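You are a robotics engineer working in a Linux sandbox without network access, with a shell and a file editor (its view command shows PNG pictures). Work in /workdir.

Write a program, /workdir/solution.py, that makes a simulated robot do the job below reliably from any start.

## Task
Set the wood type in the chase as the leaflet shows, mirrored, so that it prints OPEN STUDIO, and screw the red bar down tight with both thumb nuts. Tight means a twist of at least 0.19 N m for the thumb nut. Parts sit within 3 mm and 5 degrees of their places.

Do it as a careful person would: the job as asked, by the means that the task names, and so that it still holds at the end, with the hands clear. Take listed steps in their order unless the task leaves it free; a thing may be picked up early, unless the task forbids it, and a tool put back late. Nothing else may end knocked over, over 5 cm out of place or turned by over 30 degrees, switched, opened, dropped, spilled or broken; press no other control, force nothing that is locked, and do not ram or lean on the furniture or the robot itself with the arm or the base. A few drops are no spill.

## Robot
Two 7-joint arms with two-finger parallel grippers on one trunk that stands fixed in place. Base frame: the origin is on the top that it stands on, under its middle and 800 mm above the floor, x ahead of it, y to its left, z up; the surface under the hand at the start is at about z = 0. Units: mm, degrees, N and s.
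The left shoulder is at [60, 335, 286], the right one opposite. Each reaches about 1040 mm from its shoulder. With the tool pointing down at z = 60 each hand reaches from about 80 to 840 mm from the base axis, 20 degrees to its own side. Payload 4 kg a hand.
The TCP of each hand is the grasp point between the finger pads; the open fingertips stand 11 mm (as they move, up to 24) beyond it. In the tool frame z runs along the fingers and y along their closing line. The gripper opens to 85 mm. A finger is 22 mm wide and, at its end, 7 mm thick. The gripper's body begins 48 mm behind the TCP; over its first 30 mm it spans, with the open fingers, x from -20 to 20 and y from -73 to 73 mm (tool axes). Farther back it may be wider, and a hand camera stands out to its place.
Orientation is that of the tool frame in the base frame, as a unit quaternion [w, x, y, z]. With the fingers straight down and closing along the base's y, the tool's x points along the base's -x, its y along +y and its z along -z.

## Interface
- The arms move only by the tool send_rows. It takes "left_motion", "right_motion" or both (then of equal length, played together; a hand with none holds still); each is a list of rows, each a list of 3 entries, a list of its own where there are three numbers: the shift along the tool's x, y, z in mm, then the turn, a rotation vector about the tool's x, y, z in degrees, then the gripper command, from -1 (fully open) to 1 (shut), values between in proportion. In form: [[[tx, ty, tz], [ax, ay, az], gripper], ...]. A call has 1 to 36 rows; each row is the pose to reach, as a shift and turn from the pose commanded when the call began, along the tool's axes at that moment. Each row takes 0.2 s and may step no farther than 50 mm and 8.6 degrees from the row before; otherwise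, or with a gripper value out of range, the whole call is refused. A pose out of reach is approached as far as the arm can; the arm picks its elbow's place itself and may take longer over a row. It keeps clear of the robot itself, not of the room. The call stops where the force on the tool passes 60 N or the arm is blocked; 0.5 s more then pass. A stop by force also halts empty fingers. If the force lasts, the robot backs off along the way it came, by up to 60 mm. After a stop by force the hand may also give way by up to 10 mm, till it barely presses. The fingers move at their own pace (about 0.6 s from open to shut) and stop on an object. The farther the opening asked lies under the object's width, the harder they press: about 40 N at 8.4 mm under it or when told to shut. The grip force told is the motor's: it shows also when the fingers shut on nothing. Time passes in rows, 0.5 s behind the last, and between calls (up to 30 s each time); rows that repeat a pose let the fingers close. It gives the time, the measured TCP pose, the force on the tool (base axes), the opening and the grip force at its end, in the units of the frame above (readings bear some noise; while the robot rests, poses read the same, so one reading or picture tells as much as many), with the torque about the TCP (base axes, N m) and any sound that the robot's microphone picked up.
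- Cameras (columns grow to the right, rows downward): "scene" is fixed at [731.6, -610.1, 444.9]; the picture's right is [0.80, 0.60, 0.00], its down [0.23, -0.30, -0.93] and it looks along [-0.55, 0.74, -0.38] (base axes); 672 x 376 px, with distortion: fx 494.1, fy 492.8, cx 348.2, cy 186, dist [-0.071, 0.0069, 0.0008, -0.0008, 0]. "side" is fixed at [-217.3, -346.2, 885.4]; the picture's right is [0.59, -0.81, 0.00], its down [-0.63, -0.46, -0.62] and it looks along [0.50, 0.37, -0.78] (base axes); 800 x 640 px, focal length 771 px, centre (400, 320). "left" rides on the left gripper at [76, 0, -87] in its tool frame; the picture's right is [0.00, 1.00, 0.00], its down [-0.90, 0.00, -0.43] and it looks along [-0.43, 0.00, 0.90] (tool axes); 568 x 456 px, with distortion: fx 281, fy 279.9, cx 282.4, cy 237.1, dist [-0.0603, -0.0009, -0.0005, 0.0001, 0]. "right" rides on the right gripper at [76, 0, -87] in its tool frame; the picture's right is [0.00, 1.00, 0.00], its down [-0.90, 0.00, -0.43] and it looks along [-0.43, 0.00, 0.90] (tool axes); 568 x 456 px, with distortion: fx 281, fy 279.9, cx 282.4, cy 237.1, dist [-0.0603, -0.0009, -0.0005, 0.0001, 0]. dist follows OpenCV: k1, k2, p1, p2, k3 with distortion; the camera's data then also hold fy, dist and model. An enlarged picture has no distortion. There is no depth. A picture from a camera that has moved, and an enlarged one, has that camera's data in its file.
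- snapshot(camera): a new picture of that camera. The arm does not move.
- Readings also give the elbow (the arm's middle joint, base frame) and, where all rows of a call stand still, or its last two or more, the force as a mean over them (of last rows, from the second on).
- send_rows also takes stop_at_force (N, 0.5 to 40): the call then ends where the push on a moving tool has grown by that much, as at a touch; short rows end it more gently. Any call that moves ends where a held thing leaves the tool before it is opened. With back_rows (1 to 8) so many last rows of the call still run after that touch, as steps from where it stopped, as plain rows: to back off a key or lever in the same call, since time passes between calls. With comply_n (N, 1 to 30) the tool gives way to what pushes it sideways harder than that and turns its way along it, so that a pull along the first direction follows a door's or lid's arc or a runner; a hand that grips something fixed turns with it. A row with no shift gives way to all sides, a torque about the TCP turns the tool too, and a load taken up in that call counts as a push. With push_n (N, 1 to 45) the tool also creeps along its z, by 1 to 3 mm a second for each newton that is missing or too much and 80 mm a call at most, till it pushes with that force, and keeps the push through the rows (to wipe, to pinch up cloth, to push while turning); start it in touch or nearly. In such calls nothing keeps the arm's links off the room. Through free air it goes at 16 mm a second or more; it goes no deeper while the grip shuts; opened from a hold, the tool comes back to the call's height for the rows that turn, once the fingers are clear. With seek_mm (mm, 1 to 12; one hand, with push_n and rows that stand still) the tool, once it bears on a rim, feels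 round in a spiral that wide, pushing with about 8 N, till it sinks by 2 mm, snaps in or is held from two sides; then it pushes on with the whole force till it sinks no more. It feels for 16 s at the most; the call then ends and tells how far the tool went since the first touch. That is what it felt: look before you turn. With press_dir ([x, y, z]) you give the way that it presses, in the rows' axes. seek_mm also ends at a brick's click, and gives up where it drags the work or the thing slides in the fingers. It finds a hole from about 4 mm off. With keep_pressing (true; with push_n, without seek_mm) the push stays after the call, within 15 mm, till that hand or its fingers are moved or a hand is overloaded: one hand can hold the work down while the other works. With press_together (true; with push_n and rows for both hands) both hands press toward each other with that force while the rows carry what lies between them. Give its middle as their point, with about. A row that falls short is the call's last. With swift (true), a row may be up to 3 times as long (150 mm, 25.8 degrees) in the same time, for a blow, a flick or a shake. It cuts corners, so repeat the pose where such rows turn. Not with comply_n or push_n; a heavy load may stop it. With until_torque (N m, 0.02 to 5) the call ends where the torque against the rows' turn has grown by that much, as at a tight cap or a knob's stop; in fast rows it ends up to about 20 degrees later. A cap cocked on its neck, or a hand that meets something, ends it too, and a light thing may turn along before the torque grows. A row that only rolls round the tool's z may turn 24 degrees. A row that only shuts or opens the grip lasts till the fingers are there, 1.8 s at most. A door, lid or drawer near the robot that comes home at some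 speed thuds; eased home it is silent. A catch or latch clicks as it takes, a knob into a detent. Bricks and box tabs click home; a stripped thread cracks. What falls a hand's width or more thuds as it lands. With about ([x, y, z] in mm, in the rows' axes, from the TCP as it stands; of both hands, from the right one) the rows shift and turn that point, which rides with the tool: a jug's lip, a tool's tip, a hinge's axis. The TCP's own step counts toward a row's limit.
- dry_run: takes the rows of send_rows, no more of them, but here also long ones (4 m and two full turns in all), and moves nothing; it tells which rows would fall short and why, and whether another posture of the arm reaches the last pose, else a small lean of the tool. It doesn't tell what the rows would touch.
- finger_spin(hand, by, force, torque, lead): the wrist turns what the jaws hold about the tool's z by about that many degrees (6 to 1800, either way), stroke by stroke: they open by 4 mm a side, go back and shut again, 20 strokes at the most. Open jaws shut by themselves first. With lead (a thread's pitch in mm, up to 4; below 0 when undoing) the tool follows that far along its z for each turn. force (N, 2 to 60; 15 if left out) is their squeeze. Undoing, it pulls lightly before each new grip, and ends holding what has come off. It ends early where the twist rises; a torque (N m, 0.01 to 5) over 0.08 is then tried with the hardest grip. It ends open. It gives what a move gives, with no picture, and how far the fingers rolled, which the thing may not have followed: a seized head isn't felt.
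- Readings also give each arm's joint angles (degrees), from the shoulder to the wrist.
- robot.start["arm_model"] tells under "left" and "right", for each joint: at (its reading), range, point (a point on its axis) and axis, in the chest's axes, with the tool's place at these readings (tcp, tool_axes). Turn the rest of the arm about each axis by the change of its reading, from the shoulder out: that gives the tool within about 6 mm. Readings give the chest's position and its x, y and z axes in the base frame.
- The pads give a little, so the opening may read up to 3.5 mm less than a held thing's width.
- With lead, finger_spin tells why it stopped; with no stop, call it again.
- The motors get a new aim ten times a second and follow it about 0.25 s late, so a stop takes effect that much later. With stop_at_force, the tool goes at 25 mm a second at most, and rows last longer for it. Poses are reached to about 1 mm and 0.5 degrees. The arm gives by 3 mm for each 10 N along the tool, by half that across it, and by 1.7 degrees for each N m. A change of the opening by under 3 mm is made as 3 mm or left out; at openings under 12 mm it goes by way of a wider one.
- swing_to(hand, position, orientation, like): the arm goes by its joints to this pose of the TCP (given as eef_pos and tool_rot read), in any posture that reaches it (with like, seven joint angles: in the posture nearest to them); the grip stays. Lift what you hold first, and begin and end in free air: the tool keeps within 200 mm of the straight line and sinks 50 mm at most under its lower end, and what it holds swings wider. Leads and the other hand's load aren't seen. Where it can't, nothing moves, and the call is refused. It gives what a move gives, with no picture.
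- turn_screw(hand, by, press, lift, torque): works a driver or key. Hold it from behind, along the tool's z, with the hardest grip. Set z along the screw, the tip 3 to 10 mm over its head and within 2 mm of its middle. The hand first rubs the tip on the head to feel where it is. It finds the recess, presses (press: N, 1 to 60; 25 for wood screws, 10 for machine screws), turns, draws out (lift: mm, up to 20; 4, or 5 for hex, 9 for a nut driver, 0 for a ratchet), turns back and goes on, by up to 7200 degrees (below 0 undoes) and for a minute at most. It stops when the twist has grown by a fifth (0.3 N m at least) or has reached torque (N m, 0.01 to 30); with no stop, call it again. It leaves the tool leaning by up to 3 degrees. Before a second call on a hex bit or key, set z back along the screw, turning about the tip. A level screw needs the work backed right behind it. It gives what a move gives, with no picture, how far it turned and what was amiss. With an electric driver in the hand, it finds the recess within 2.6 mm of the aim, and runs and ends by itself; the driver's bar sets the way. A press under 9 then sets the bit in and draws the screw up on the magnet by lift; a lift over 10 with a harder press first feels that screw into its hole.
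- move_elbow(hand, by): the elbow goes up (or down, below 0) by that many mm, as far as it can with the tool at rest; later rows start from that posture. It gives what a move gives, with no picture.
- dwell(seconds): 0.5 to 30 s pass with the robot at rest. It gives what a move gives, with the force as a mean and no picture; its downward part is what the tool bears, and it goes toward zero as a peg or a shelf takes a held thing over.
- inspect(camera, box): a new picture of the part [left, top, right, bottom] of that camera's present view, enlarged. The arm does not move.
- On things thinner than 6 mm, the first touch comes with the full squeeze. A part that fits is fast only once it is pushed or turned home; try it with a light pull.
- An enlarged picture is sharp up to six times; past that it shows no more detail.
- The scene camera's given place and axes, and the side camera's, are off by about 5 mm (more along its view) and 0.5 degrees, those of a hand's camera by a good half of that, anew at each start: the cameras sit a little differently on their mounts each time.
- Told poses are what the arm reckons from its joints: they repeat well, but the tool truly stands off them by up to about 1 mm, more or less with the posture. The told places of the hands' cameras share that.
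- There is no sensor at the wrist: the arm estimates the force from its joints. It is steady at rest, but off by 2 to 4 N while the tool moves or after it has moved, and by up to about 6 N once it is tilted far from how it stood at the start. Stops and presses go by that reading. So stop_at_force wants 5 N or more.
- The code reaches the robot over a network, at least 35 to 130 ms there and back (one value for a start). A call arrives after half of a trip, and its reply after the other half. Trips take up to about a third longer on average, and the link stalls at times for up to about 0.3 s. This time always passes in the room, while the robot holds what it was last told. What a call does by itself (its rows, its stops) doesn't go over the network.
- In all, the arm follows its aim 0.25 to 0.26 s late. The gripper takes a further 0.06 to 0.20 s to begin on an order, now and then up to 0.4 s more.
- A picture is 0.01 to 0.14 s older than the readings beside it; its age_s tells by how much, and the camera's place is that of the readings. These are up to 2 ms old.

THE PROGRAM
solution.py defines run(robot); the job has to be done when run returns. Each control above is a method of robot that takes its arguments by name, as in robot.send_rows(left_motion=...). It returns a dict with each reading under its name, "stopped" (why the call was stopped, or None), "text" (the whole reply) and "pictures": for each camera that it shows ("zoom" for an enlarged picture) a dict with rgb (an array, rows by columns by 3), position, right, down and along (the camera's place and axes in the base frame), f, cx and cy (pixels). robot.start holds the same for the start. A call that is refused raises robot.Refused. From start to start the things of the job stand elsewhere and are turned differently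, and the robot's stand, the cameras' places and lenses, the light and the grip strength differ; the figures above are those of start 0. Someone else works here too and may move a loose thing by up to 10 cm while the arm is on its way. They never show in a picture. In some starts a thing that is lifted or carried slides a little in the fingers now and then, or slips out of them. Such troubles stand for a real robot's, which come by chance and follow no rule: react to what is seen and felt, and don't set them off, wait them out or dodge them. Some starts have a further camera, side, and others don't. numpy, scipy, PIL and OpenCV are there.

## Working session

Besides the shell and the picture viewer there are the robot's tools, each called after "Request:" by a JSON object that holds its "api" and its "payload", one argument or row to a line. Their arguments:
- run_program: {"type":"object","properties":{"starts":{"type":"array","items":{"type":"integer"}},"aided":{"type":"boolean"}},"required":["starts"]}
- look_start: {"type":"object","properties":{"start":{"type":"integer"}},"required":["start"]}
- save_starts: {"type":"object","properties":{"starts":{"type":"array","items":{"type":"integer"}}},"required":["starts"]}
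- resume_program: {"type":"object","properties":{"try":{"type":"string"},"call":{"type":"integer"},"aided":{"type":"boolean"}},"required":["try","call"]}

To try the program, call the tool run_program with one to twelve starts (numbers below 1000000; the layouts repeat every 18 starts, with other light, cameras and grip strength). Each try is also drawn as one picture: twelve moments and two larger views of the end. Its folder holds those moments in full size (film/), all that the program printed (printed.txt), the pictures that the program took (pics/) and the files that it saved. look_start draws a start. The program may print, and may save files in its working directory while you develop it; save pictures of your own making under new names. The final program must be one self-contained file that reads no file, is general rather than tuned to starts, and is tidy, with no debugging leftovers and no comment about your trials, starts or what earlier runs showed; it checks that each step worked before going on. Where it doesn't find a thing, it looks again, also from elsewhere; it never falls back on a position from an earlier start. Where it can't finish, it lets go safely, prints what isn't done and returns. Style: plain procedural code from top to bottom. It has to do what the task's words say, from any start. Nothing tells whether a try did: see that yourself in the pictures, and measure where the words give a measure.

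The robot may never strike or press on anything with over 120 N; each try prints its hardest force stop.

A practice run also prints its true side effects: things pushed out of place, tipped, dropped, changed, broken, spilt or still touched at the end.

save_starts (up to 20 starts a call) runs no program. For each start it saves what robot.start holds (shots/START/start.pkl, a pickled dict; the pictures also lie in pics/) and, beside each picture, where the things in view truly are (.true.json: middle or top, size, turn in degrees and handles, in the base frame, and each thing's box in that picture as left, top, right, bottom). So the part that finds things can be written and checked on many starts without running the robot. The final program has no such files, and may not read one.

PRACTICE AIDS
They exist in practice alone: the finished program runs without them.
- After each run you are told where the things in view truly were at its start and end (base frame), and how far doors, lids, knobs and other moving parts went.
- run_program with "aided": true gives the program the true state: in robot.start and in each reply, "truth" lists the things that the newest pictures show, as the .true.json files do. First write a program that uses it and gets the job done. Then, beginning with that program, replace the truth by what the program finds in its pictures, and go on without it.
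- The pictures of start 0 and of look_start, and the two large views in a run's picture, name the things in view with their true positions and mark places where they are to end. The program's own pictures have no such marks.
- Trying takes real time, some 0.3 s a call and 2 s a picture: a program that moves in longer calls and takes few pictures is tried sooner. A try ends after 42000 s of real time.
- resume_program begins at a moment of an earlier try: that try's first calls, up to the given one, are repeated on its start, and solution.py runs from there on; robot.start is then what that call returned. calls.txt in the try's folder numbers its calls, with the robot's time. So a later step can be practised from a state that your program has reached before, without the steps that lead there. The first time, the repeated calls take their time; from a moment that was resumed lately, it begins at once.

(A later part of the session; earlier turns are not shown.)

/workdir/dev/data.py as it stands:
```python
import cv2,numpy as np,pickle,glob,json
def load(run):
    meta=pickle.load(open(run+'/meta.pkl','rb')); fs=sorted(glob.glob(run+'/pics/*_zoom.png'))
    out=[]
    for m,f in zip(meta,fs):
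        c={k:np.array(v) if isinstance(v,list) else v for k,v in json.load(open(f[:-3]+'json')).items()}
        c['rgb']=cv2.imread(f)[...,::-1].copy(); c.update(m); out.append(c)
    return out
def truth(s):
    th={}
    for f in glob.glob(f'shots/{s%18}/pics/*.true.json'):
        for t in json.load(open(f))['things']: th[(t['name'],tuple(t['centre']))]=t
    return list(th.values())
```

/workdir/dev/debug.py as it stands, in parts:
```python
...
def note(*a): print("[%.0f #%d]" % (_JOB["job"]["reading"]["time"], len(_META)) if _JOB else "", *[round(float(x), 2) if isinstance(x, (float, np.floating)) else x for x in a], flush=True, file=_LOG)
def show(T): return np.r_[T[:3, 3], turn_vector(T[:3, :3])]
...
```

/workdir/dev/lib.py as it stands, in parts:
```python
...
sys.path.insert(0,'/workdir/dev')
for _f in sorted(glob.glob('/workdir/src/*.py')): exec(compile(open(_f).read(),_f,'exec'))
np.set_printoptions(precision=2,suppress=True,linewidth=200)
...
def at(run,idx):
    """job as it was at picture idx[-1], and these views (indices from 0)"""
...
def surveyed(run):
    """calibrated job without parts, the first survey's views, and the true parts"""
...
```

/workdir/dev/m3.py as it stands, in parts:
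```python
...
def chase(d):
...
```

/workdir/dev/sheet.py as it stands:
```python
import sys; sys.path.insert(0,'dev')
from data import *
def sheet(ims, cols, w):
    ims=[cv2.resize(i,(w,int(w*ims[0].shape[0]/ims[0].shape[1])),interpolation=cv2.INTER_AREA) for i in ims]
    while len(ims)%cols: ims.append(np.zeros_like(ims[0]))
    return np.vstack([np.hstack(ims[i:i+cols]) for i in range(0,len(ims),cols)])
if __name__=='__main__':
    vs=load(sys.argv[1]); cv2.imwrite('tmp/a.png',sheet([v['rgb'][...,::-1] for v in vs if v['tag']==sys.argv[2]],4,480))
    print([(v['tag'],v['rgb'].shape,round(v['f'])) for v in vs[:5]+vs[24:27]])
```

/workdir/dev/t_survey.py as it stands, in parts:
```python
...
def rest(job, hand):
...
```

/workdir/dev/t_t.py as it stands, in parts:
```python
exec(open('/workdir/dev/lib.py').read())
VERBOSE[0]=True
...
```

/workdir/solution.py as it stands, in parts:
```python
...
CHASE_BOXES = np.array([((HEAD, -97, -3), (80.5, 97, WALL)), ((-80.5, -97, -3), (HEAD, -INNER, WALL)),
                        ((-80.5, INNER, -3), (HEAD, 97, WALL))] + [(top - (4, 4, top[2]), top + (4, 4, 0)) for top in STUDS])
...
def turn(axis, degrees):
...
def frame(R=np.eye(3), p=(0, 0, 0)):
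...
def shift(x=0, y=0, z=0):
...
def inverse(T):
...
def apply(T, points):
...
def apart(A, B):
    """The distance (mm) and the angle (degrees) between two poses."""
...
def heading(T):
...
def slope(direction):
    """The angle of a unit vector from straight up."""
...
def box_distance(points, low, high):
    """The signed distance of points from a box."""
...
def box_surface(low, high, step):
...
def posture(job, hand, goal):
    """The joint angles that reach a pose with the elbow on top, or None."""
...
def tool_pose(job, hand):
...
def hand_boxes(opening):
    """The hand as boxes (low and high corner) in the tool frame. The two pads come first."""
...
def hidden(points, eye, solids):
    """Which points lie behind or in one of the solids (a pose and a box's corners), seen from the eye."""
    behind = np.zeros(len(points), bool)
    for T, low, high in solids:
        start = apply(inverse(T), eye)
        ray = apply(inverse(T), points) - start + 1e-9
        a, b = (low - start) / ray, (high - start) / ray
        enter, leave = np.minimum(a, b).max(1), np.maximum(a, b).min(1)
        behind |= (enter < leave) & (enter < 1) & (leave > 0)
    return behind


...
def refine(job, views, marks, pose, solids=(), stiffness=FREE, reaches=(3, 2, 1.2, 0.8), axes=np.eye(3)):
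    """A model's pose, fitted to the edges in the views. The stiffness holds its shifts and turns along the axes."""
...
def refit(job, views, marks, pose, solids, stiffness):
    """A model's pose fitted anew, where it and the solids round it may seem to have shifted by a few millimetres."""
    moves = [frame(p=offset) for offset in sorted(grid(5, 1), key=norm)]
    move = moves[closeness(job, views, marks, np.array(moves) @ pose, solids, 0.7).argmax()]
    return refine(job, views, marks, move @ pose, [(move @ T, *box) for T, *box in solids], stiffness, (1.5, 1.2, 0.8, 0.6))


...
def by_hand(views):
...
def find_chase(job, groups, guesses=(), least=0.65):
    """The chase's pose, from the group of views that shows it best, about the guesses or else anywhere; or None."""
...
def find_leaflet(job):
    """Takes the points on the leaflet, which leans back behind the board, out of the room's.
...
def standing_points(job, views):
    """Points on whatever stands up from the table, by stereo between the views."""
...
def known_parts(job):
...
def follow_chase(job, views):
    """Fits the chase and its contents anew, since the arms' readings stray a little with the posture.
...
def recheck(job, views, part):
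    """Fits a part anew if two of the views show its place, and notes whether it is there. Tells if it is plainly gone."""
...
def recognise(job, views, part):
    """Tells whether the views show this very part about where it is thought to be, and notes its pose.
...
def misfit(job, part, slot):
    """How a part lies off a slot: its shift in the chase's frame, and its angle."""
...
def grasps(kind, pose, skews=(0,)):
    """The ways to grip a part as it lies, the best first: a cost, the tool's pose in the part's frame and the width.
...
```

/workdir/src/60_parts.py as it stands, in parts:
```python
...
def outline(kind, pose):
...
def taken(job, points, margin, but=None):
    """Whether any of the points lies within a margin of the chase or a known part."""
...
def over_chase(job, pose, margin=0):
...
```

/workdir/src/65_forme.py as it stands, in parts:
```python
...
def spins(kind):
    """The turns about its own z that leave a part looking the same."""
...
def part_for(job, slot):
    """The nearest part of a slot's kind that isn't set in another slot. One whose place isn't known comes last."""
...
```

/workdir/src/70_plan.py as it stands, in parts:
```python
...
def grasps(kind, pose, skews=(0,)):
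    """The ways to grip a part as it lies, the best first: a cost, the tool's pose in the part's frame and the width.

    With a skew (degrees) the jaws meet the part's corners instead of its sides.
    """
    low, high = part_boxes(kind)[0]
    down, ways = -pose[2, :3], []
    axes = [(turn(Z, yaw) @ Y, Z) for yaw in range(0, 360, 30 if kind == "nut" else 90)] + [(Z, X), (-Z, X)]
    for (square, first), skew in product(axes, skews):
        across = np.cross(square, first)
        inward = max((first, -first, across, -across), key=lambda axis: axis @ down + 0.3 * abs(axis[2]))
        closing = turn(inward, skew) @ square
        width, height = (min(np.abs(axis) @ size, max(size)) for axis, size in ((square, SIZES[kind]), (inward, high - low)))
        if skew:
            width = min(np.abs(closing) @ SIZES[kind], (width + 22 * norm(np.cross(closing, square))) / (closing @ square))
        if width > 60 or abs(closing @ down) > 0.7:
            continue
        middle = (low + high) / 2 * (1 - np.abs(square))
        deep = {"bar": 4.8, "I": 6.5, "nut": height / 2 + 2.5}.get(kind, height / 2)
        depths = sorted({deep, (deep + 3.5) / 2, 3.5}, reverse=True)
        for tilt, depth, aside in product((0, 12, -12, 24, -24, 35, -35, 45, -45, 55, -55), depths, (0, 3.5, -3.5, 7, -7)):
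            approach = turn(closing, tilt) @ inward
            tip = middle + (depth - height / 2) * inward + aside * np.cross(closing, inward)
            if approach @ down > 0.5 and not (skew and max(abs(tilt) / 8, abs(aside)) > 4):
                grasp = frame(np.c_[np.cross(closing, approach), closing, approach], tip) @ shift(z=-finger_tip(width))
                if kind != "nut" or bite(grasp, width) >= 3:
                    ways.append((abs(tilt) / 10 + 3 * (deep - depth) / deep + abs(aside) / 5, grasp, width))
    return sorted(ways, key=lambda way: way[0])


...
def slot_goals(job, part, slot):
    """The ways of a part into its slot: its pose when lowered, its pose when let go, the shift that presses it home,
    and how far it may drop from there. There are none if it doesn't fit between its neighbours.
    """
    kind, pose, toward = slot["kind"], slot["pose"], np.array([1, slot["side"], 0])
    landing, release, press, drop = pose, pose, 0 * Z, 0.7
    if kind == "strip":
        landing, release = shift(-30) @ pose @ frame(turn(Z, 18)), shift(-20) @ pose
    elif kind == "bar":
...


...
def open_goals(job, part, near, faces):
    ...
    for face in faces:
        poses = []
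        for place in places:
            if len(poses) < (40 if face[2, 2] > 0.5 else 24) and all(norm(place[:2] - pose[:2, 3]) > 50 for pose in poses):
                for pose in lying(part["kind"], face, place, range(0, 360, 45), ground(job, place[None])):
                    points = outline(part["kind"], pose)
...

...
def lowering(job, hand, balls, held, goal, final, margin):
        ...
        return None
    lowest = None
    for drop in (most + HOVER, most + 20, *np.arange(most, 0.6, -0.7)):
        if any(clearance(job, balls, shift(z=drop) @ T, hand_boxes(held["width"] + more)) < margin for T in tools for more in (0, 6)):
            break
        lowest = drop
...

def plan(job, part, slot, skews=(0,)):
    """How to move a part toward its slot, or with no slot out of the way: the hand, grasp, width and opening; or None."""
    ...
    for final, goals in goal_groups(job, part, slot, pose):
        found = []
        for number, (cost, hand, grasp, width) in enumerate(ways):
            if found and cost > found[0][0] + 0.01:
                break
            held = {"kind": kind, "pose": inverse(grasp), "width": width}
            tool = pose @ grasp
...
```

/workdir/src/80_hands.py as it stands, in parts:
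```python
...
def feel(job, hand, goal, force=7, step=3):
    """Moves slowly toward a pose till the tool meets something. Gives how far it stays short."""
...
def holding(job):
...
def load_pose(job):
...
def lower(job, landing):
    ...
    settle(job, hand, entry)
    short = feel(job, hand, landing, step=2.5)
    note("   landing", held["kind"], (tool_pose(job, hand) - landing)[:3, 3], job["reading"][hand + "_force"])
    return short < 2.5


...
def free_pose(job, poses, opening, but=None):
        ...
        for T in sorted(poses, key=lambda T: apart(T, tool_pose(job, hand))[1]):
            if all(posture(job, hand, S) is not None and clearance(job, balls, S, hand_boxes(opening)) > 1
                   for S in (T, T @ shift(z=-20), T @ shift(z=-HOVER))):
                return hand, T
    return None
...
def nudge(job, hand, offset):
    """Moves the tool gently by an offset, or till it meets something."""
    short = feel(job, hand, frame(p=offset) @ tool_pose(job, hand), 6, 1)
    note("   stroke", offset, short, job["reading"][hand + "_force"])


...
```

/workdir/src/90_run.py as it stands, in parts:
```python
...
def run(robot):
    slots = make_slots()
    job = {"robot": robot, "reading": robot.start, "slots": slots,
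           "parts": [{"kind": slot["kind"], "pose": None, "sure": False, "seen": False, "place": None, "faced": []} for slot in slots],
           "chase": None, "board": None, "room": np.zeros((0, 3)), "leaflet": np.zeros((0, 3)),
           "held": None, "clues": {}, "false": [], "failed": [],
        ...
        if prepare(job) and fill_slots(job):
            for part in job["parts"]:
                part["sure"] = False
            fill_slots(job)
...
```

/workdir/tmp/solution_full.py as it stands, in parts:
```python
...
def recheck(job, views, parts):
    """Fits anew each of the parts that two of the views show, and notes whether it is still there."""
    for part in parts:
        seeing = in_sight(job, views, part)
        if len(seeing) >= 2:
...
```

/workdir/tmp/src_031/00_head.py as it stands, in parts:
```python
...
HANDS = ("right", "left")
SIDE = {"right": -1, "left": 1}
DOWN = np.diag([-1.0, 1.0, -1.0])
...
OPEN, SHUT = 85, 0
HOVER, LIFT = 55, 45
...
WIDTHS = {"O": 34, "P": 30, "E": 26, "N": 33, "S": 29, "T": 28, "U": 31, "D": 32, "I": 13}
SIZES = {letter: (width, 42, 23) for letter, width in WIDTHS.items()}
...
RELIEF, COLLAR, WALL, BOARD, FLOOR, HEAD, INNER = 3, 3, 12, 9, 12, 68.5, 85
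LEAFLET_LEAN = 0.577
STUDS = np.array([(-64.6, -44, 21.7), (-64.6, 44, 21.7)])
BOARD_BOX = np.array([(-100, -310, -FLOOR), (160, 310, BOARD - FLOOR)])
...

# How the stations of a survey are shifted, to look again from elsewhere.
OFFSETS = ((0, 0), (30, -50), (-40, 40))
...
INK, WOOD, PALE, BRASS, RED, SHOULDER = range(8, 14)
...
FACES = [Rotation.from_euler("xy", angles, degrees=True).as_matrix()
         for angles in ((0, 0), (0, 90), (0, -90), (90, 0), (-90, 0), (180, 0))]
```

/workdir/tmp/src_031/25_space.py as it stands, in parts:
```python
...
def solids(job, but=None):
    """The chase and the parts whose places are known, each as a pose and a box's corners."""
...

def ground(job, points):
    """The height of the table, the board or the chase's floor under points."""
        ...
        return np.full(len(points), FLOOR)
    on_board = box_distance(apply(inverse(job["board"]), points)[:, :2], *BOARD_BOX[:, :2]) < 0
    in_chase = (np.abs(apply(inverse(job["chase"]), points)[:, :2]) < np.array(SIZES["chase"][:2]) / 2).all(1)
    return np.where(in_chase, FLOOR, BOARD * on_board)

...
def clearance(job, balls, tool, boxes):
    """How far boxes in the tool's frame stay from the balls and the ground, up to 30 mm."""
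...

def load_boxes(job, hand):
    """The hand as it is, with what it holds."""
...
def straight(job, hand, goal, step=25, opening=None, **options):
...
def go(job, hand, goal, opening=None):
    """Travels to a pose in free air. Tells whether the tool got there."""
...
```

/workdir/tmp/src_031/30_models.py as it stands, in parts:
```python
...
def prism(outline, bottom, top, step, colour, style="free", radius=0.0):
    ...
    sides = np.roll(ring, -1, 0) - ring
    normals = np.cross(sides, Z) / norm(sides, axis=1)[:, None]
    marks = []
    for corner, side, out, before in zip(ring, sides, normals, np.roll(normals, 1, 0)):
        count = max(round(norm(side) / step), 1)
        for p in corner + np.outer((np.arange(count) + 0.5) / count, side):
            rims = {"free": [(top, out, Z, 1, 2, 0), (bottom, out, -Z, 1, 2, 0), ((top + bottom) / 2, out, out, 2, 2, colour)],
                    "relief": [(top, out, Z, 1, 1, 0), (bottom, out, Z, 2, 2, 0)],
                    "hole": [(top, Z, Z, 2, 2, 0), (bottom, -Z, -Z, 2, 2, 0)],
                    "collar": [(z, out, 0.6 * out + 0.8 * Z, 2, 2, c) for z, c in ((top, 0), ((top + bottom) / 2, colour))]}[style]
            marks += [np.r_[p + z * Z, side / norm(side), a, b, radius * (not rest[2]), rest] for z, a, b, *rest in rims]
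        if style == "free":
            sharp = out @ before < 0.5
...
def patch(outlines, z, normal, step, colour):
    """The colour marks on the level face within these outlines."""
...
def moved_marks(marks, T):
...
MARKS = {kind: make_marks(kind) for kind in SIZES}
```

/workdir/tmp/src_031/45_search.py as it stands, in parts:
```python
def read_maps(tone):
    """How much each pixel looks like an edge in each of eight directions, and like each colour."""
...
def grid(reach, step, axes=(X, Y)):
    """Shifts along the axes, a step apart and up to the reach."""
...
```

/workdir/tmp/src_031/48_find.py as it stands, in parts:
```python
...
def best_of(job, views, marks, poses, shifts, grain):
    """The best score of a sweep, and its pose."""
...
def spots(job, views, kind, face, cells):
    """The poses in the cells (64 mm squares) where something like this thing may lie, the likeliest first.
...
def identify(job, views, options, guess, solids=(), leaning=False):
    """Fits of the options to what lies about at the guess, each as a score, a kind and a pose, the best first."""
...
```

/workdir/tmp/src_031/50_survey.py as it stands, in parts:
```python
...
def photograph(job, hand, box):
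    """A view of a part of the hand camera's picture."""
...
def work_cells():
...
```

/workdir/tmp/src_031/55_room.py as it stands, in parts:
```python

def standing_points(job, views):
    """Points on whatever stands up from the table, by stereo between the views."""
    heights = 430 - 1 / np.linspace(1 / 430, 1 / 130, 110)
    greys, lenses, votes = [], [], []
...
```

```bash
cd /workdir && cp -r src tmp/src_pre_tidy && grep -n "" src/*.py | awk -F: '{l=$0; sub(/^[^:]*:[^:]*:/,"",l); if (length(l)>120 && l !~ /note\(/) print $0}' | sed 's/^src\///'
```

```text
00_head.py:33:                        ((-80.5, INNER, -3), (HEAD, 97, WALL))] + [(top - (4, 4, top[2]), top + (4, 4, 0)) for top in STUDS])
25_space.py:116:        middle = [frame(turn(Z, heading(T @ frame(DOWN))) @ DOWN, (*hub, max(height, 130))) for T in (up, over)] if hub else []
30_models.py:49:            rims = {"free": [(top, out, Z, 1, 2, 0), (bottom, out, -Z, 1, 2, 0), ((top + bottom) / 2, out, out, 2, 2, colour)],
30_models.py:52:                    "collar": [(z, out, 0.6 * out + 0.8 * Z, 2, 2, c) for z, c in ((top, 0), ((top + bottom) / 2, colour))]}[style]
30_models.py:53:            marks += [np.r_[p + z * Z, side / norm(side), a, b, radius * (not rest[2]), rest] for z, a, b, *rest in rims]
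30_models.py:99:        marks += list(moved_marks(np.array(under + patch([wheel, collar], top - COLLAR, Z, 3.5, BRASS)), frame(FACES[5])))
45_search.py:49:    maps = read_maps(cv2.resize(window, None, fx=scale, fy=scale, interpolation=cv2.INTER_AREA if scale < 1 else cv2.INTER_CUBIC))
45_search.py:59:    scores = [weight[:, seen] @ maps.take(start[seen, None] + steps) for weight, seen, start in zip(weights, shows, first)]
48_find.py:12:            ranked.append((norm(local) * local[2] / view["f"] / max(seen_from[2, 3] - point[2], 1), seen_from[:3, 3], view))
48_find.py:64:    return refine(job, views, marks, move @ pose, [(move @ T, *box) for T, *box in solids], stiffness, (1.5, 1.2, 0.8, 0.6))
48_find.py:90:        found += [(scores[:, k].max(), frame(p=shifts[k]) @ poses[scores[:, k].argmax()], seeing) for k in np.flatnonzero(peaks)]
48_find.py:94:        found = [best_of(job, seeing, MARKS[kind][:250], [frame(R @ pose[:3, :3], pose[:3, 3] + up) for R, up in finer], grid(8, 2), 1.2)
50_survey.py:28:    return [photograph(job, hand, (0, 0, 568, 456))] + [photograph(job, hand, (u, 45, u + 258, 252)) for u in (20, 155, 290)]
50_survey.py:52:    found = [fit for views in groups for guess in guesses or spots(job, views, "chase", FACES[0], work_cells() * (1, 1, 2))[:4]
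50_survey.py:80:            if posture(job, hand, T) is not None and clearance(job, balls, T, hand_boxes(OPEN)) > 20 and go(job, hand, T):
50_survey.py:88:    """Where the views show the landmarks: a landmark's number, the view, and the landmark's top in the camera's frame."""
50_survey.py:93:            poses = [frame(p=depth * view["told"][:3, 2]) @ pose @ frame(turn(Z, yaw)) for depth in (-7, 0, 7) for yaw in (-2, 0, 2)]
50_survey.py:130:    foot = least_squares(lambda line: (np.polyval(line, points[:, 1]) - feet)[behind], (0, usual), loss="arctan", f_scale=5).x
50_survey.py:135:    plane = np.vstack([points[on] - np.outer(off[on], X) - down * np.array([LEAFLET_LEAN, 0, 1]) for down in range(0, 65, 5)])
55_room.py:35:    off_board = box_distance(apply(inverse(job["board"]), points)[:, :2], *BOARD_BOX[:, :2]) > np.where(points[:, 2] > 45, 25, 5)
60_parts.py:7:    return [(kind, FACES[k]) for k in {"spacer": (0, 1, 3), "strip": (0, 3), "bar": (0,), "nut": (0, 3, 5)}.get(kind, range(6))]
60_parts.py:113:                if len(tried) < count and not taken(job, guess[None, :3, 3], 2) and all(apart(guess, T)[0] > 14 for T in tried):
60_parts.py:129:    hands = sorted(HANDS, key=lambda hand: -SIDE[hand] * (point[1] - 0.15 * sum(tool_pose(job, arm)[1, 3] for arm in HANDS)))
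60_parts.py:135:        if all(posture(job, hand, T) is not None and clearance(job, balls[hand], T, hand_boxes(OPEN)) > 20 for T in stands):
60_parts.py:187:    """Fits a part anew if two of the views show its place, and notes whether it is there. Tells if it is plainly gone."""
60_parts.py:209:    rivals = {other["kind"]: other for other in loose if kind in WIDTHS and other["kind"] in WIDTHS and other["kind"] != kind}
60_parts.py:248:    ghosts = sum(hidden(eye + (points - eye) * eye[2] / (eye[2] - points[:, 2:]), eye, blocks) & ~hidden(points, eye, blocks)
65_forme.py:32:    angle = slope(pose[:3, 2]) if slot["kind"] == "nut" else min(apart(slot["pose"] @ S, pose)[1] for S in spins(slot["kind"]))
70_plan.py:23:        width, height = (min(np.abs(axis) @ size, max(size)) for axis, size in ((square, SIZES[kind]), (inward, high - low)))
70_plan.py:25:            width = min(np.abs(closing) @ SIZES[kind], (width + 22 * norm(np.cross(closing, square))) / (closing @ square))
70_plan.py:31:        for tilt, depth, aside in product((0, 12, -12, 24, -24, 35, -35, 45, -45, 55, -55), depths, (0, 3.5, -3.5, 7, -7)):
70_plan.py:46:        stages = [(tool @ shift(z=-back), opening) for back in (0, 15, 35, HOVER)] + [(shift(z=up) @ tool, width) for up in (0, 20, LIFT)]
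70_plan.py:66:        points = np.vstack([apply(inverse(job["chase"]) @ T, box_surface(low, high, 4)) for T, low, high in solids(job, part)])
70_plan.py:78:    return [(job["chase"] @ landing @ S, job["chase"] @ release @ S, job["chase"][:3, :3] @ press, drop) for S in spins(kind)]
70_plan.py:90:    places = [place for place in grid(360, 20) + (350, 0, 0) if 230 < place[0] < 480 and not over_chase(job, frame(p=place))
70_plan.py:98:            if len(poses) < (40 if face[2, 2] > 0.5 else 24) and all(norm(place[:2] - pose[:2, 3]) > 50 for pose in poses):
70_plan.py:140:        if any(clearance(job, balls, shift(z=drop) @ T, hand_boxes(held["width"] + more)) < margin for T in tools for more in (0, 6)):
70_plan.py:149:    """How to move a part toward its slot, or with no slot out of the way: the hand, grasp, width and opening; or None."""
70_plan.py:153:            if all(hand != other or apart(pose @ grasp, T)[0] > 9 or apart(pose @ grasp, T)[1] > 8 for other, T in job["failed"])]
80_hands.py:144:    """Carries the part in the hand into its slot, or else to open ground. Tells whether it is a nut, held on its stud."""
80_hands.py:154:        if not any(holding(job) and go(job, hand, frame(p=-back * above[:3, 0] * (1, 1, 0)) @ above) for back in (45, 0)):
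80_hands.py:181:        turned = frame(p=load_pose(job)[:3, 3]) @ frame(turn(Z, angle)) @ frame(p=-load_pose(job)[:3, 3]) @ tool_pose(job, hand)
80_hands.py:230:    """Brings shut fingers to 4 mm above the first of some points at a part that they can reach. Gives the hand, or None."""
90_run.py:89:    """Looks at the part that belongs in a slot, and does the next thing that it needs. What was just lost comes first."""
90_run.py:90:    part = next((part for part in job["parts"] if part["pose"] is None and part["place"] is not None), part_for(job, slot))
90_run.py:116:    """Works on the first slot that isn't finished, till all are, and takes stock where one is slow. Tells whether they are."""
90_run.py:130:           "parts": [{"kind": slot["kind"], "pose": None, "sure": False, "seen": False, "place": None, "faced": []} for slot in slots],
```

```bash
cd /workdir && cat > tmp/tidy.py <<'E'
def sub(f, old, new):
    p='/workdir/src/'+f; s=open(p).read(); assert s.count(old)==1,(f,old,s.count(old)); open(p,'w').write(s.replace(old,new))
sub('00_head.py','''                        ((-80.5, INNER, -3), (HEAD, 97, WALL))] + [(top - (4, 4, top[2]), top + (4, 4, 0)) for top in STUDS])''',
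'''                        ((-80.5, INNER, -3), (HEAD, 97, WALL)),
                        *((top - (4, 4, top[2]), top + (4, 4, 0)) for top in STUDS)])''')
sub('25_space.py','''        middle = [frame(turn(Z, heading(T @ frame(DOWN))) @ DOWN, (*hub, max(height, 130))) for T in (up, over)] if hub else []
''','''        middle = [frame(turn(Z, heading(T @ frame(DOWN))) @ DOWN, (*hub, max(height, 130))) for T in (up, over) if hub]
''')
sub('30_models.py','''        count = max(round(norm(side) / step), 1)
        for p in corner + np.outer((np.arange(count) + 0.5) / count, side):
            rims = {"free": [(top, out, Z, 1, 2, 0), (bottom, out, -Z, 1, 2, 0), ((top + bottom) / 2, out, out, 2, 2, colour)],
                    "relief": [(top, out, Z, 1, 1, 0), (bottom, out, Z, 2, 2, 0)],
                    "hole": [(top, Z, Z, 2, 2, 0), (bottom, -Z, -Z, 2, 2, 0)],
                    "collar": [(z, out, 0.6 * out + 0.8 * Z, 2, 2, c) for z, c in ((top, 0), ((top + bottom) / 2, colour))]}[style]
            marks += [np.r_[p + z * Z, side / norm(side), a, b, radius * (not rest[2]), rest] for z, a, b, *rest in rims]
''','''        count, along, aslant = max(round(norm(side) / step), 1), side / norm(side), 0.6 * out + 0.8 * Z
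        rims = {"free": [(top, out, Z, 1, 2, 0), (bottom, out, -Z, 1, 2, 0), (middle, out, out, 2, 2, colour)],
                "relief": [(top, out, Z, 1, 1, 0), (bottom, out, Z, 2, 2, 0)],
                "hole": [(top, Z, Z, 2, 2, 0), (bottom, -Z, -Z, 2, 2, 0)],
                "collar": [(top, out, aslant, 2, 2, 0), (middle, out, aslant, 2, 2, colour)]}[style]
        for p in corner + np.outer((np.arange(count) + 0.5) / count, side):
            marks += [np.r_[p + z * Z, along, a, b, radius * (not rest[2]), rest] for z, a, b, *rest in rims]
''')
sub('30_models.py','''    normals = np.cross(sides, Z) / norm(sides, axis=1)[:, None]
    marks = []
''','''    normals = np.cross(sides, Z) / norm(sides, axis=1)[:, None]
    marks, middle = [], (top + bottom) / 2
''')
sub('30_models.py','''        marks += list(moved_marks(np.array(under + patch([wheel, collar], top - COLLAR, Z, 3.5, BRASS)), frame(FACES[5])))
''','''        under += patch([wheel, collar], top - COLLAR, Z, 3.5, BRASS)
        marks += list(moved_marks(np.array(under), frame(FACES[5])))
''')
sub('45_search.py','''    maps = read_maps(cv2.resize(window, None, fx=scale, fy=scale, interpolation=cv2.INTER_AREA if scale < 1 else cv2.INTER_CUBIC))
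''','''    method = cv2.INTER_AREA if scale < 1 else cv2.INTER_CUBIC
    maps = read_maps(cv2.resize(window, None, fx=scale, fy=scale, interpolation=method))
''')
sub('45_search.py','''    scores = [weight[:, seen] @ maps.take(start[seen, None] + steps) for weight, seen, start in zip(weights, shows, first)]
    return np.stack(scores, 1)
''','''    return np.stack([weight[:, seen] @ maps.take(start[seen, None] + steps)
                     for weight, seen, start in zip(weights, shows, first)], 1)
''')
sub('48_find.py','''            ranked.append((norm(local) * local[2] / view["f"] / max(seen_from[2, 3] - point[2], 1), seen_from[:3, 3], view))
''','''            coarseness = norm(local) * local[2] / view["f"] / max(seen_from[2, 3] - point[2], 1)
            ranked.append((coarseness, seen_from[:3, 3], view))
''')
sub('48_find.py','''    return refine(job, views, marks, move @ pose, [(move @ T, *box) for T, *box in solids], stiffness, (1.5, 1.2, 0.8, 0.6))
''','''    solids = [(move @ T, *box) for T, *box in solids]
    return refine(job, views, marks, move @ pose, solids, stiffness, (1.5, 1.2, 0.8, 0.6))
''')
sub('48_find.py','''        found += [(scores[:, k].max(), frame(p=shifts[k]) @ poses[scores[:, k].argmax()], seeing) for k in np.flatnonzero(peaks)]
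''','''        for k in np.flatnonzero(peaks):
            found.append((scores[:, k].max(), frame(p=shifts[k]) @ poses[scores[:, k].argmax()], seeing))
''')
sub('48_find.py','''        found = [best_of(job, seeing, MARKS[kind][:250], [frame(R @ pose[:3, :3], pose[:3, 3] + up) for R, up in finer], grid(8, 2), 1.2)
                 for _, pose, seeing in found[:100]]
''','''        marks, shifts = MARKS[kind][:250], grid(8, 2)
        found = [best_of(job, seeing, marks, [frame(R @ T[:3, :3], T[:3, 3] + up) for R, up in finer], shifts, 1.2)
                 for _, T, seeing in found[:100]]
''')
sub('50_survey.py','''    return [photograph(job, hand, (0, 0, 568, 456))] + [photograph(job, hand, (u, 45, u + 258, 252)) for u in (20, 155, 290)]
''','''    boxes = [(0, 0, 568, 456)] + [(left, 45, left + 258, 252) for left in (20, 155, 290)]
    return [photograph(job, hand, box) for box in boxes]
''')
sub('50_survey.py','''    found = [fit for views in groups for guess in guesses or spots(job, views, "chase", FACES[0], work_cells() * (1, 1, 2))[:4]
             for fit in identify(job, views, [("chase", FACES[0])], guess)]
''','''    found = []
    for views in groups:
        for guess in guesses or spots(job, views, "chase", FACES[0], work_cells() * (1, 1, 2))[:4]:
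            found += identify(job, views, [("chase", FACES[0])], guess)
''')
sub('50_survey.py','''            if posture(job, hand, T) is not None and clearance(job, balls, T, hand_boxes(OPEN)) > 20 and go(job, hand, T):
''','''            if within_reach(job, hand, balls, T, OPEN, 20) and go(job, hand, T):
''')
sub('25_space.py','''def load_boxes(job, hand):''','''def within_reach(job, hand, balls, tool, opening, margin):
    """Whether a hand can take a pose, and there stays clear of the balls by a margin."""
    return posture(job, hand, tool) is not None and clearance(job, balls, tool, hand_boxes(opening)) > margin


def load_boxes(job, hand):''')
sub('60_parts.py','''        if all(posture(job, hand, T) is not None and clearance(job, balls[hand], T, hand_boxes(OPEN)) > 20 for T in stands):
''','''        if all(within_reach(job, hand, balls[hand], T, OPEN, 20) for T in stands):
''')
sub('80_hands.py','''            if all(posture(job, hand, S) is not None and clearance(job, balls, S, hand_boxes(opening)) > 1
                   for S in (T, T @ shift(z=-20), T @ shift(z=-HOVER))):
''','''            if all(within_reach(job, hand, balls, T @ shift(z=-back), opening, 1) for back in (0, 20, HOVER)):
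''')
sub('50_survey.py','''"""Where the views show the landmarks: a landmark's number, the view, and the landmark's top in the camera's frame."""''',
'''"""Where the views show the landmarks: a landmark's number, the view, and its top in the camera's frame."""''')
sub('50_survey.py','''            poses = [frame(p=depth * view["told"][:3, 2]) @ pose @ frame(turn(Z, yaw)) for depth in (-7, 0, 7) for yaw in (-2, 0, 2)]
''','''            poses = [frame(p=depth * view["told"][:3, 2]) @ pose @ frame(turn(Z, yaw))
                     for depth in (-7, 0, 7) for yaw in (-2, 0, 2)]
''')
sub('50_survey.py','''    foot = least_squares(lambda line: (np.polyval(line, points[:, 1]) - feet)[behind], (0, usual), loss="arctan", f_scale=5).x
''','''    foot = least_squares(lambda line: (np.polyval(line, points[:, 1]) - feet)[behind], (0, usual),
                         loss="arctan", f_scale=5).x
''')
sub('50_survey.py','''    plane = np.vstack([points[on] - np.outer(off[on], X) - down * np.array([LEAFLET_LEAN, 0, 1]) for down in range(0, 65, 5)])
''','''    plane = points[on] - np.outer(off[on], X)
    plane = np.vstack([plane - down * np.array([LEAFLET_LEAN, 0, 1]) for down in range(0, 65, 5)])
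''')
sub('55_room.py','''    off_board = box_distance(apply(inverse(job["board"]), points)[:, :2], *BOARD_BOX[:, :2]) > np.where(points[:, 2] > 45, 25, 5)
''','''    off_board = board_distance(job, points) > np.where(points[:, 2] > 45, 25, 5)
''')
sub('25_space.py','''def ground(job, points):''','''def board_distance(job, points):
    """How far points lie outside the board's outline."""
    return box_distance(apply(inverse(job["board"]), points)[:, :2], *BOARD_BOX[:, :2])


def ground(job, points):''')
sub('25_space.py','''    on_board = box_distance(apply(inverse(job["board"]), points)[:, :2], *BOARD_BOX[:, :2]) < 0
''','')
sub('25_space.py','''BOARD * on_board)''','''BOARD * (board_distance(job, points) < 0))''')
sub('60_parts.py','''    return [(kind, FACES[k]) for k in {"spacer": (0, 1, 3), "strip": (0, 3), "bar": (0,), "nut": (0, 3, 5)}.get(kind, range(6))]
''','''    faces = {"spacer": (0, 1, 3), "strip": (0, 3), "bar": (0,), "nut": (0, 3, 5)}.get(kind, range(6))
    return [(kind, FACES[k]) for k in faces]
''')
sub('60_parts.py','''                if len(tried) < count and not taken(job, guess[None, :3, 3], 2) and all(apart(guess, T)[0] > 14 for T in tried):
''','''                if (len(tried) < count and not taken(job, guess[None, :3, 3], 2)
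                        and all(apart(guess, other)[0] > 14 for other in tried)):
''')
sub('60_parts.py','''    hands = sorted(HANDS, key=lambda hand: -SIDE[hand] * (point[1] - 0.15 * sum(tool_pose(job, arm)[1, 3] for arm in HANDS)))
''','''    divide = 0.15 * sum(tool_pose(job, hand)[1, 3] for hand in HANDS)
    hands = sorted(HANDS, key=lambda hand: SIDE[hand] * (divide - point[1]))
''')
sub('60_parts.py','''"""Fits a part anew if two of the views show its place, and notes whether it is there. Tells if it is plainly gone."""''',
'''"""Fits a part anew if two views show its place, and notes whether it is there. Tells if it is plainly gone."""''')
sub('60_parts.py','''    rivals = {other["kind"]: other for other in loose if kind in WIDTHS and other["kind"] in WIDTHS and other["kind"] != kind}
''','''    rivals = {other["kind"]: other for other in loose if kind in WIDTHS and other["kind"] in WIDTHS.keys() - {kind}}
''')
sub('60_parts.py','''    ghosts = sum(hidden(eye + (points - eye) * eye[2] / (eye[2] - points[:, 2:]), eye, blocks) & ~hidden(points, eye, blocks)
                 for eye in eyes)
''','''    ghosts = sum(hidden(eye + (points - eye) * eye[2] / (eye[2] - points[:, 2:]), eye, blocks)
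                 & ~hidden(points, eye, blocks) for eye in eyes)
''')
sub('65_forme.py','''    angle = slope(pose[:3, 2]) if slot["kind"] == "nut" else min(apart(slot["pose"] @ S, pose)[1] for S in spins(slot["kind"]))
    return pose[:3, 3] - slot["pose"][:3, 3], angle
''','''    angle = min(apart(slot["pose"] @ S, pose)[1] for S in spins(slot["kind"]))
    return pose[:3, 3] - slot["pose"][:3, 3], slope(pose[:3, 2]) if slot["kind"] == "nut" else angle
''')
sub('70_plan.py','''        width, height = (min(np.abs(axis) @ size, max(size)) for axis, size in ((square, SIZES[kind]), (inward, high - low)))
        if skew:
            width = min(np.abs(closing) @ SIZES[kind], (width + 22 * norm(np.cross(closing, square))) / (closing @ square))
''','''        width, height = min(np.abs(square) @ size, max(size)), min(np.abs(inward) @ (high - low), max(high - low))
        if skew:
            width = min(np.abs(closing) @ size, (width + 22 * norm(np.cross(closing, square))) / (closing @ square))
''')
sub('70_plan.py','''    down, ways = -pose[2, :3], []
''','''    size, down, ways = SIZES[kind], -pose[2, :3], []
''')
sub('70_plan.py','''        for tilt, depth, aside in product((0, 12, -12, 24, -24, 35, -35, 45, -45, 55, -55), depths, (0, 3.5, -3.5, 7, -7)):
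''','''        for tilt, depth, aside in product(TILTS, depths, ASIDES):
''')
sub('00_head.py','''# How the stations of a survey''','''# How far a grip may lean, and lie off a part's middle.
TILTS = (0, 12, -12, 24, -24, 35, -35, 45, -45, 55, -55)
ASIDES = (0, 3.5, -3.5, 7, -7)

# How the stations of a survey''')
sub('70_plan.py','''        stages = [(tool @ shift(z=-back), opening) for back in (0, 15, 35, HOVER)] + [(shift(z=up) @ tool, width) for up in (0, 20, LIFT)]
''','''        stages = [(tool @ shift(z=-back), opening) for back in (0, 15, 35, HOVER)]
        stages += [(shift(z=up) @ tool, width) for up in (0, 20, LIFT)]
''')
sub('70_plan.py','''    kind, pose, toward = slot["kind"], slot["pose"], np.array([1, slot["side"], 0])
''','''    kind, pose, chase, toward = slot["kind"], slot["pose"], job["chase"], np.array([1, slot["side"], 0])
''')
sub('70_plan.py','''        points = np.vstack([apply(inverse(job["chase"]) @ T, box_surface(low, high, 4)) for T, low, high in solids(job, part)])
''','''        points = np.vstack([apply(inverse(chase) @ T, box_surface(*box, 4)) for T, *box in solids(job, part)])
''')
sub('70_plan.py','''    return [(job["chase"] @ landing @ S, job["chase"] @ release @ S, job["chase"][:3, :3] @ press, drop) for S in spins(kind)]
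''','''    return [(chase @ landing @ S, chase @ release @ S, chase[:3, :3] @ press, drop) for S in spins(kind)]
''')
sub('70_plan.py','''    places = [place for place in grid(360, 20) + (350, 0, 0) if 230 < place[0] < 480 and not over_chase(job, frame(p=place))
              and all(290 < norm(place[:2] - (60, y)) < 680 for y in (-335, 335))]
''','''    places = [place for place in grid(360, 20) + (350, 0, 0)
              if 230 < place[0] < 480 and not over_chase(job, frame(p=place))
              and all(290 < norm(place[:2] - (60, y)) < 680 for y in (-335, 335))]
''')
sub('70_plan.py','''        poses = []
        for place in places:
            if len(poses) < (40 if face[2, 2] > 0.5 else 24) and all(norm(place[:2] - pose[:2, 3]) > 50 for pose in poses):
''','''        poses, enough = [], 40 if face[2, 2] > 0.5 else 24
        for place in places:
            if len(poses) < enough and all(norm(place[:2] - pose[:2, 3]) > 50 for pose in poses):
''')
sub('70_plan.py','''    lowest = None
    for drop in (most + HOVER, most + 20, *np.arange(most, 0.6, -0.7)):
        if any(clearance(job, balls, shift(z=drop) @ T, hand_boxes(held["width"] + more)) < margin for T in tools for more in (0, 6)):
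''','''    lowest, shapes = None, [hand_boxes(held["width"] + more) for more in (0, 6)]
    for drop in (most + HOVER, most + 20, *np.arange(most, 0.6, -0.7)):
        if any(clearance(job, balls, shift(z=drop) @ T, boxes) < margin for T, boxes in product(tools, shapes)):
''')
sub('70_plan.py','''"""How to move a part toward its slot, or with no slot out of the way: the hand, grasp, width and opening; or None."""''',
'''"""How to move a part toward its slot, or with none out of the way: a hand, grasp, width and opening; or None."""''')
sub('70_plan.py','''            if all(hand != other or apart(pose @ grasp, T)[0] > 9 or apart(pose @ grasp, T)[1] > 8 for other, T in job["failed"])]
''','''            if not failed_before(job, hand, pose @ grasp)]
''')
sub('70_plan.py','''def plan(job, part, slot, skews=(0,)):''','''def failed_before(job, hand, tool):
    return any(hand == other and apart(tool, T)[0] <= 9 and apart(tool, T)[1] <= 8 for other, T in job["failed"])


def plan(job, part, slot, skews=(0,)):''')
sub('80_hands.py','''"""Carries the part in the hand into its slot, or else to open ground. Tells whether it is a nut, held on its stud."""''',
'''"""Carries the part in the hand into its slot, or else to open ground. Tells if it is a nut, held on its stud."""''')
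sub('80_hands.py','''        if not any(holding(job) and go(job, hand, frame(p=-back * above[:3, 0] * (1, 1, 0)) @ above) for back in (45, 0)):
''','''        beside = frame(p=-45 * above[:3, 0] * (1, 1, 0)) @ above
        if not any(holding(job) and go(job, hand, stand) for stand in (beside, above)):
''')
sub('80_hands.py','''        turned = frame(p=load_pose(job)[:3, 3]) @ frame(turn(Z, angle)) @ frame(p=-load_pose(job)[:3, 3]) @ tool_pose(job, hand)
        straight(job, hand, turned, push_n=6)
''','''        axis = load_pose(job)[:3, 3]
        straight(job, hand, frame(turn(Z, angle), axis) @ frame(p=-axis) @ tool_pose(job, hand), push_n=6)
''')
sub('80_hands.py','''"""Brings shut fingers to 4 mm above the first of some points at a part that they can reach. Gives the hand, or None."""''',
'''"""Brings shut fingers 4 mm above the first of some points at a part that they reach. Gives the hand, or None."""''')
sub('90_run.py','''    """Looks at the part that belongs in a slot, and does the next thing that it needs. What was just lost comes first."""
    part = next((part for part in job["parts"] if part["pose"] is None and part["place"] is not None), part_for(job, slot))
''','''    """Looks at the part that belongs in a slot, and does the next thing that it needs. One just lost comes first."""
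    just_lost = (part for part in job["parts"] if part["pose"] is None and part["place"] is not None)
    part = next(just_lost, part_for(job, slot))
''')
sub('90_run.py','''"""Works on the first slot that isn't finished, till all are, and takes stock where one is slow. Tells whether they are."""''',
'''"""Works on the first unfinished slot till none is left, and tells if so. Takes stock where a slot is slow."""''')
sub('90_run.py','''    job = {"robot": robot, "reading": robot.start, "slots": slots,
           "parts": [{"kind": slot["kind"], "pose": None, "sure": False, "seen": False, "place": None, "faced": []} for slot in slots],
''','''    parts = [{"kind": slot["kind"], "pose": None, "sure": False, "seen": False, "place": None, "faced": []}
             for slot in slots]
    job = {"robot": robot, "reading": robot.start, "slots": slots, "parts": parts,
''')
sub('90_run.py','''            for part in job["parts"]:
                part["sure"] = False''','''            for part in parts:
                part["sure"] = False''')
sub('80_hands.py','''    short = feel(job, hand, frame(p=offset) @ tool_pose(job, hand), 6, 1)
    note("   stroke", offset, short, job["reading"][hand + "_force"])
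''','''    feel(job, hand, frame(p=offset) @ tool_pose(job, hand), 6, 1)
    note("   stroke", offset, job["reading"][hand + "_force"])
''')
sub('80_hands.py','''    short = feel(job, hand, landing, step=2.5)
    note("   landing", held["kind"], (tool_pose(job, hand) - landing)[:3, 3], job["reading"][hand + "_force"])
    return short < 2.5
''','''    note("   landing", held["kind"], show(inverse(job["chase"]) @ landing @ held["pose"]))
    return feel(job, hand, landing, step=2.5) < 2.5
''')
E
python3 tmp/tidy.py && cat > build.sh <<'E'
#!/bin/bash
# build.sh clean: final solution.py (no notes);  build.sh [extra dev files]: src/*.py + dev/debug.py + extras
cd /workdir
if [ "$1" = clean ]; then
  cat src/*.py | grep -v -E '(^\s*|: )note\(' | python3 -c "
import re,sys
print(re.sub(r'\n+(# -{20})', r'\n\n\n\1', re.sub(r'\n{4,}','\n\n\n',sys.stdin.read())).replace('\n\ndef standing_points','\n\ndef standing_points').rstrip())" > solution.py
else
  cat src/*.py dev/debug.py "$@" > solution.py
fi
python3 -m py_compile solution.py && wc -l solution.py
E
./build.sh clean; awk 'length>120{print FILENAME":"FNR": "length}' solution.py; grep -n -E "note\(|show\(|open\(|pickle|print\(" solution.py
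cat > dev/lint.py <<'E'
import ast,sys,builtins,re
src=open('/workdir/solution.py').read(); tree=ast.parse(src)
top=set()
for n in tree.body:
    if isinstance(n,ast.FunctionDef): top.add(n.name)
    elif isinstance(n,(ast.Import,ast.ImportFrom)): top|={(a.asname or a.name) for a in n.names}
    elif isinstance(n,ast.Assign): top|={x.id for t in n.targets for x in ast.walk(t) if isinstance(x,ast.Name)}
loads=[x.id for x in ast.walk(tree) if isinstance(x,ast.Name) and isinstance(x.ctx,ast.Load)]
print('unused top:',sorted(top-set(loads)))
for f in tree.body:
    if isinstance(f,ast.FunctionDef):
        st={x.id for x in ast.walk(f) if isinstance(x,ast.Name) and isinstance(x.ctx,ast.Store)}|{a.arg for x in ast.walk(f) if isinstance(x,ast.arguments) for a in x.args+([x.kwarg] if x.kwarg else [])}|{x.name for x in ast.walk(f) if isinstance(x,(ast.FunctionDef,ast.ExceptHandler)) and x is not f and x.name}
        ld={x.id for x in ast.walk(f) if isinstance(x,ast.Name) and isinstance(x.ctx,ast.Load)}
        if st-ld-{'_'}: print(f.name,'unused',st-ld-{'_'})
        if ld-st-top-set(dir(builtins)): print(f.name,'UNDEFINED',ld-st-top-set(dir(builtins)))
        if st&top: print(f.name,'shadows',st&top)
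for m in re.finditer(r'([^\n]*)(\n+)(def |# -{20})',src):
    if len(m.group(2))!=3 and not m.group(1).startswith('# --'): print('blank',len(m.group(2)),src[:m.end()].count('\n')+1)
E
python3 dev/lint.py
```

```text
1936 solution.py
1309:def reopen(job):
1641:            reopen(job)
1898:        reopen(job)
1932:        print("A move was refused:", refusal)
1936:    print("Not done: " + ", ".join(left) if left else "The type is set and both nuts are tight.")
unused top: ['run']
box_surface shadows {'grid'}
prism shadows {'sides', 'outline'}
patch shadows {'outline'}
make_marks shadows {'outline'}
hidden shadows {'solids'}
shown_marks shadows {'solids'}
edge_planes shadows {'grid', 'rise'}
refine shadows {'solids'}
closeness shadows {'solids'}
match shadows {'solids'}
likeness shadows {'solids'}
refit shadows {'solids', 'move'}
identify shadows {'solids'}
find_leaflet shadows {'line'}
make_slots shadows {'slack'}
blank 2 65
blank 2 128
blank 2 212
blank 2 283
blank 2 394
blank 2 505
blank 2 688
blank 2 821
blank 2 1000
blank 2 1267
blank 2 1324
blank 2 1503
blank 2 1796
```

```bash
cd /workdir && cat > tmp/ren.py <<'E'
import ast,glob,re
R={'box_surface':{'grid':'points'},'prism':{'sides':'edges','outline':'shape'},'patch':{'outline':'ring'},'make_marks':{'outline':'shape'},
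'hidden':{'solids':'blocks'},'shown_marks':{'solids':'blocks'},'edge_planes':{'grid':'samples','rise':'change'},'refine':{'solids':'blocks'},'closeness':{'solids':'blocks'},
'match':{'solids':'blocks'},'likeness':{'solids':'blocks'},'refit':{'solids':'blocks','move':'best'},'identify':{'solids':'blocks'},'find_leaflet':{'line':'fit'},'make_slots':{'slack':'spare'}}
for p in sorted(glob.glob('src/*.py')):
    s=open(p).read(); L=s.split('\n'); edits=[]
    for f in ast.parse(s).body:
        if isinstance(f,ast.FunctionDef) and f.name in R:
            for x in ast.walk(f):
                n=x.id if isinstance(x,ast.Name) else x.arg if isinstance(x,ast.arg) else None
                if n in R[f.name]: edits.append((x.lineno-1,x.col_offset,n,R[f.name][n]))
    for l,c,a,b in sorted(edits,reverse=True):
        assert L[l][c:c+len(a)]==a; L[l]=L[l][:c]+b+L[l][c+len(a):]
    open(p,'w').write('\n'.join(L))
E
python3 tmp/ren.py; sed -i 's/Which points lie behind or in one of the solids (a pose/Which points lie behind or in one of the blocks (a pose/; s/where it and the solids round it may/where it and the blocks round it may/' src/*.py; grep -n "solids=" src/*.py dev/*.py | head; ./build.sh clean; python3 dev/lint.py | grep -v "blank 2"; awk 'length>120{print FILENAME":"FNR": "length}' solution.py
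cat > tmp/eq.py <<'E'
import glob,sys,pickle,numpy as np
src=sys.argv[1]
lib=open('/workdir/dev/lib.py').read().replace('/workdir/src/',src+'/')
exec(lib)
out=[{k:v for k,v in MARKS.items()},CHASE_BOXES]
job,views=at('/workdir/runs/031_start86',[148,149]); part=[p for p in job['parts'] if p['kind']=='I'][0]
follow_chase(job,views); recognise(job,views,part); out.append([job['chase'],part['pose']])
for p in known_parts(job): recheck(job,views,p); out.append(p['pose'])
job,views=at('/workdir/runs/031_start86',[145,146]); 
for slot in job['slots'][10:]:
    part=part_for(job,slot); w=plan(job,part,slot); out.append(w and w[1:]); out.append(misfit(job,part,slot))
    out.append([g[1] for g in grasps(part['kind'],part['pose'],(15,))])
job,views,_=surveyed('/workdir/runs/031_start86')
out.append(find_chase(job,by_hand(views))); job['room']=standing_points(job,views[::4]); out.append(job['room']); find_leaflet(job); out.append(job['leaflet'])
out.append(spots(job,views,'strip',FACES[0],work_cells())[:5])
def flat(x):
    if isinstance(x,dict): return [v for k in sorted(x) for v in flat(x[k])]
    if isinstance(x,(list,tuple)): return [v for y in x for v in flat(y)]
    return [] if x is None else list(np.ravel(x))
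v=np.array(flat(out),float); import hashlib; print(len(v),v.sum(),hashlib.md5(np.round(v,6).tobytes()).hexdigest())
E
(python3 tmp/eq.py /workdir/tmp/src_pre_tidy &  python3 tmp/eq.py /workdir/src; wait)
```

```text
dev/lib.py:21:def overlay(job,v,things,k=1,solids=[]):
1936 solution.py
unused top: ['run']
130903 7115471.670695764 30d1bf0a787c79b036e32b2370a0bb71
130903 7115471.670695764 30d1bf0a787c79b036e32b2370a0bb71
```

```bash
cd /workdir; cp solution.py tmp/solution_032.py; md5sum solution.py; df -h /workdir | tail -1
```

```text
5542cdad74c7c3d067084cc7df6e43a7  solution.py
/dev/vda        252G  6.0G   76G   8% /
```

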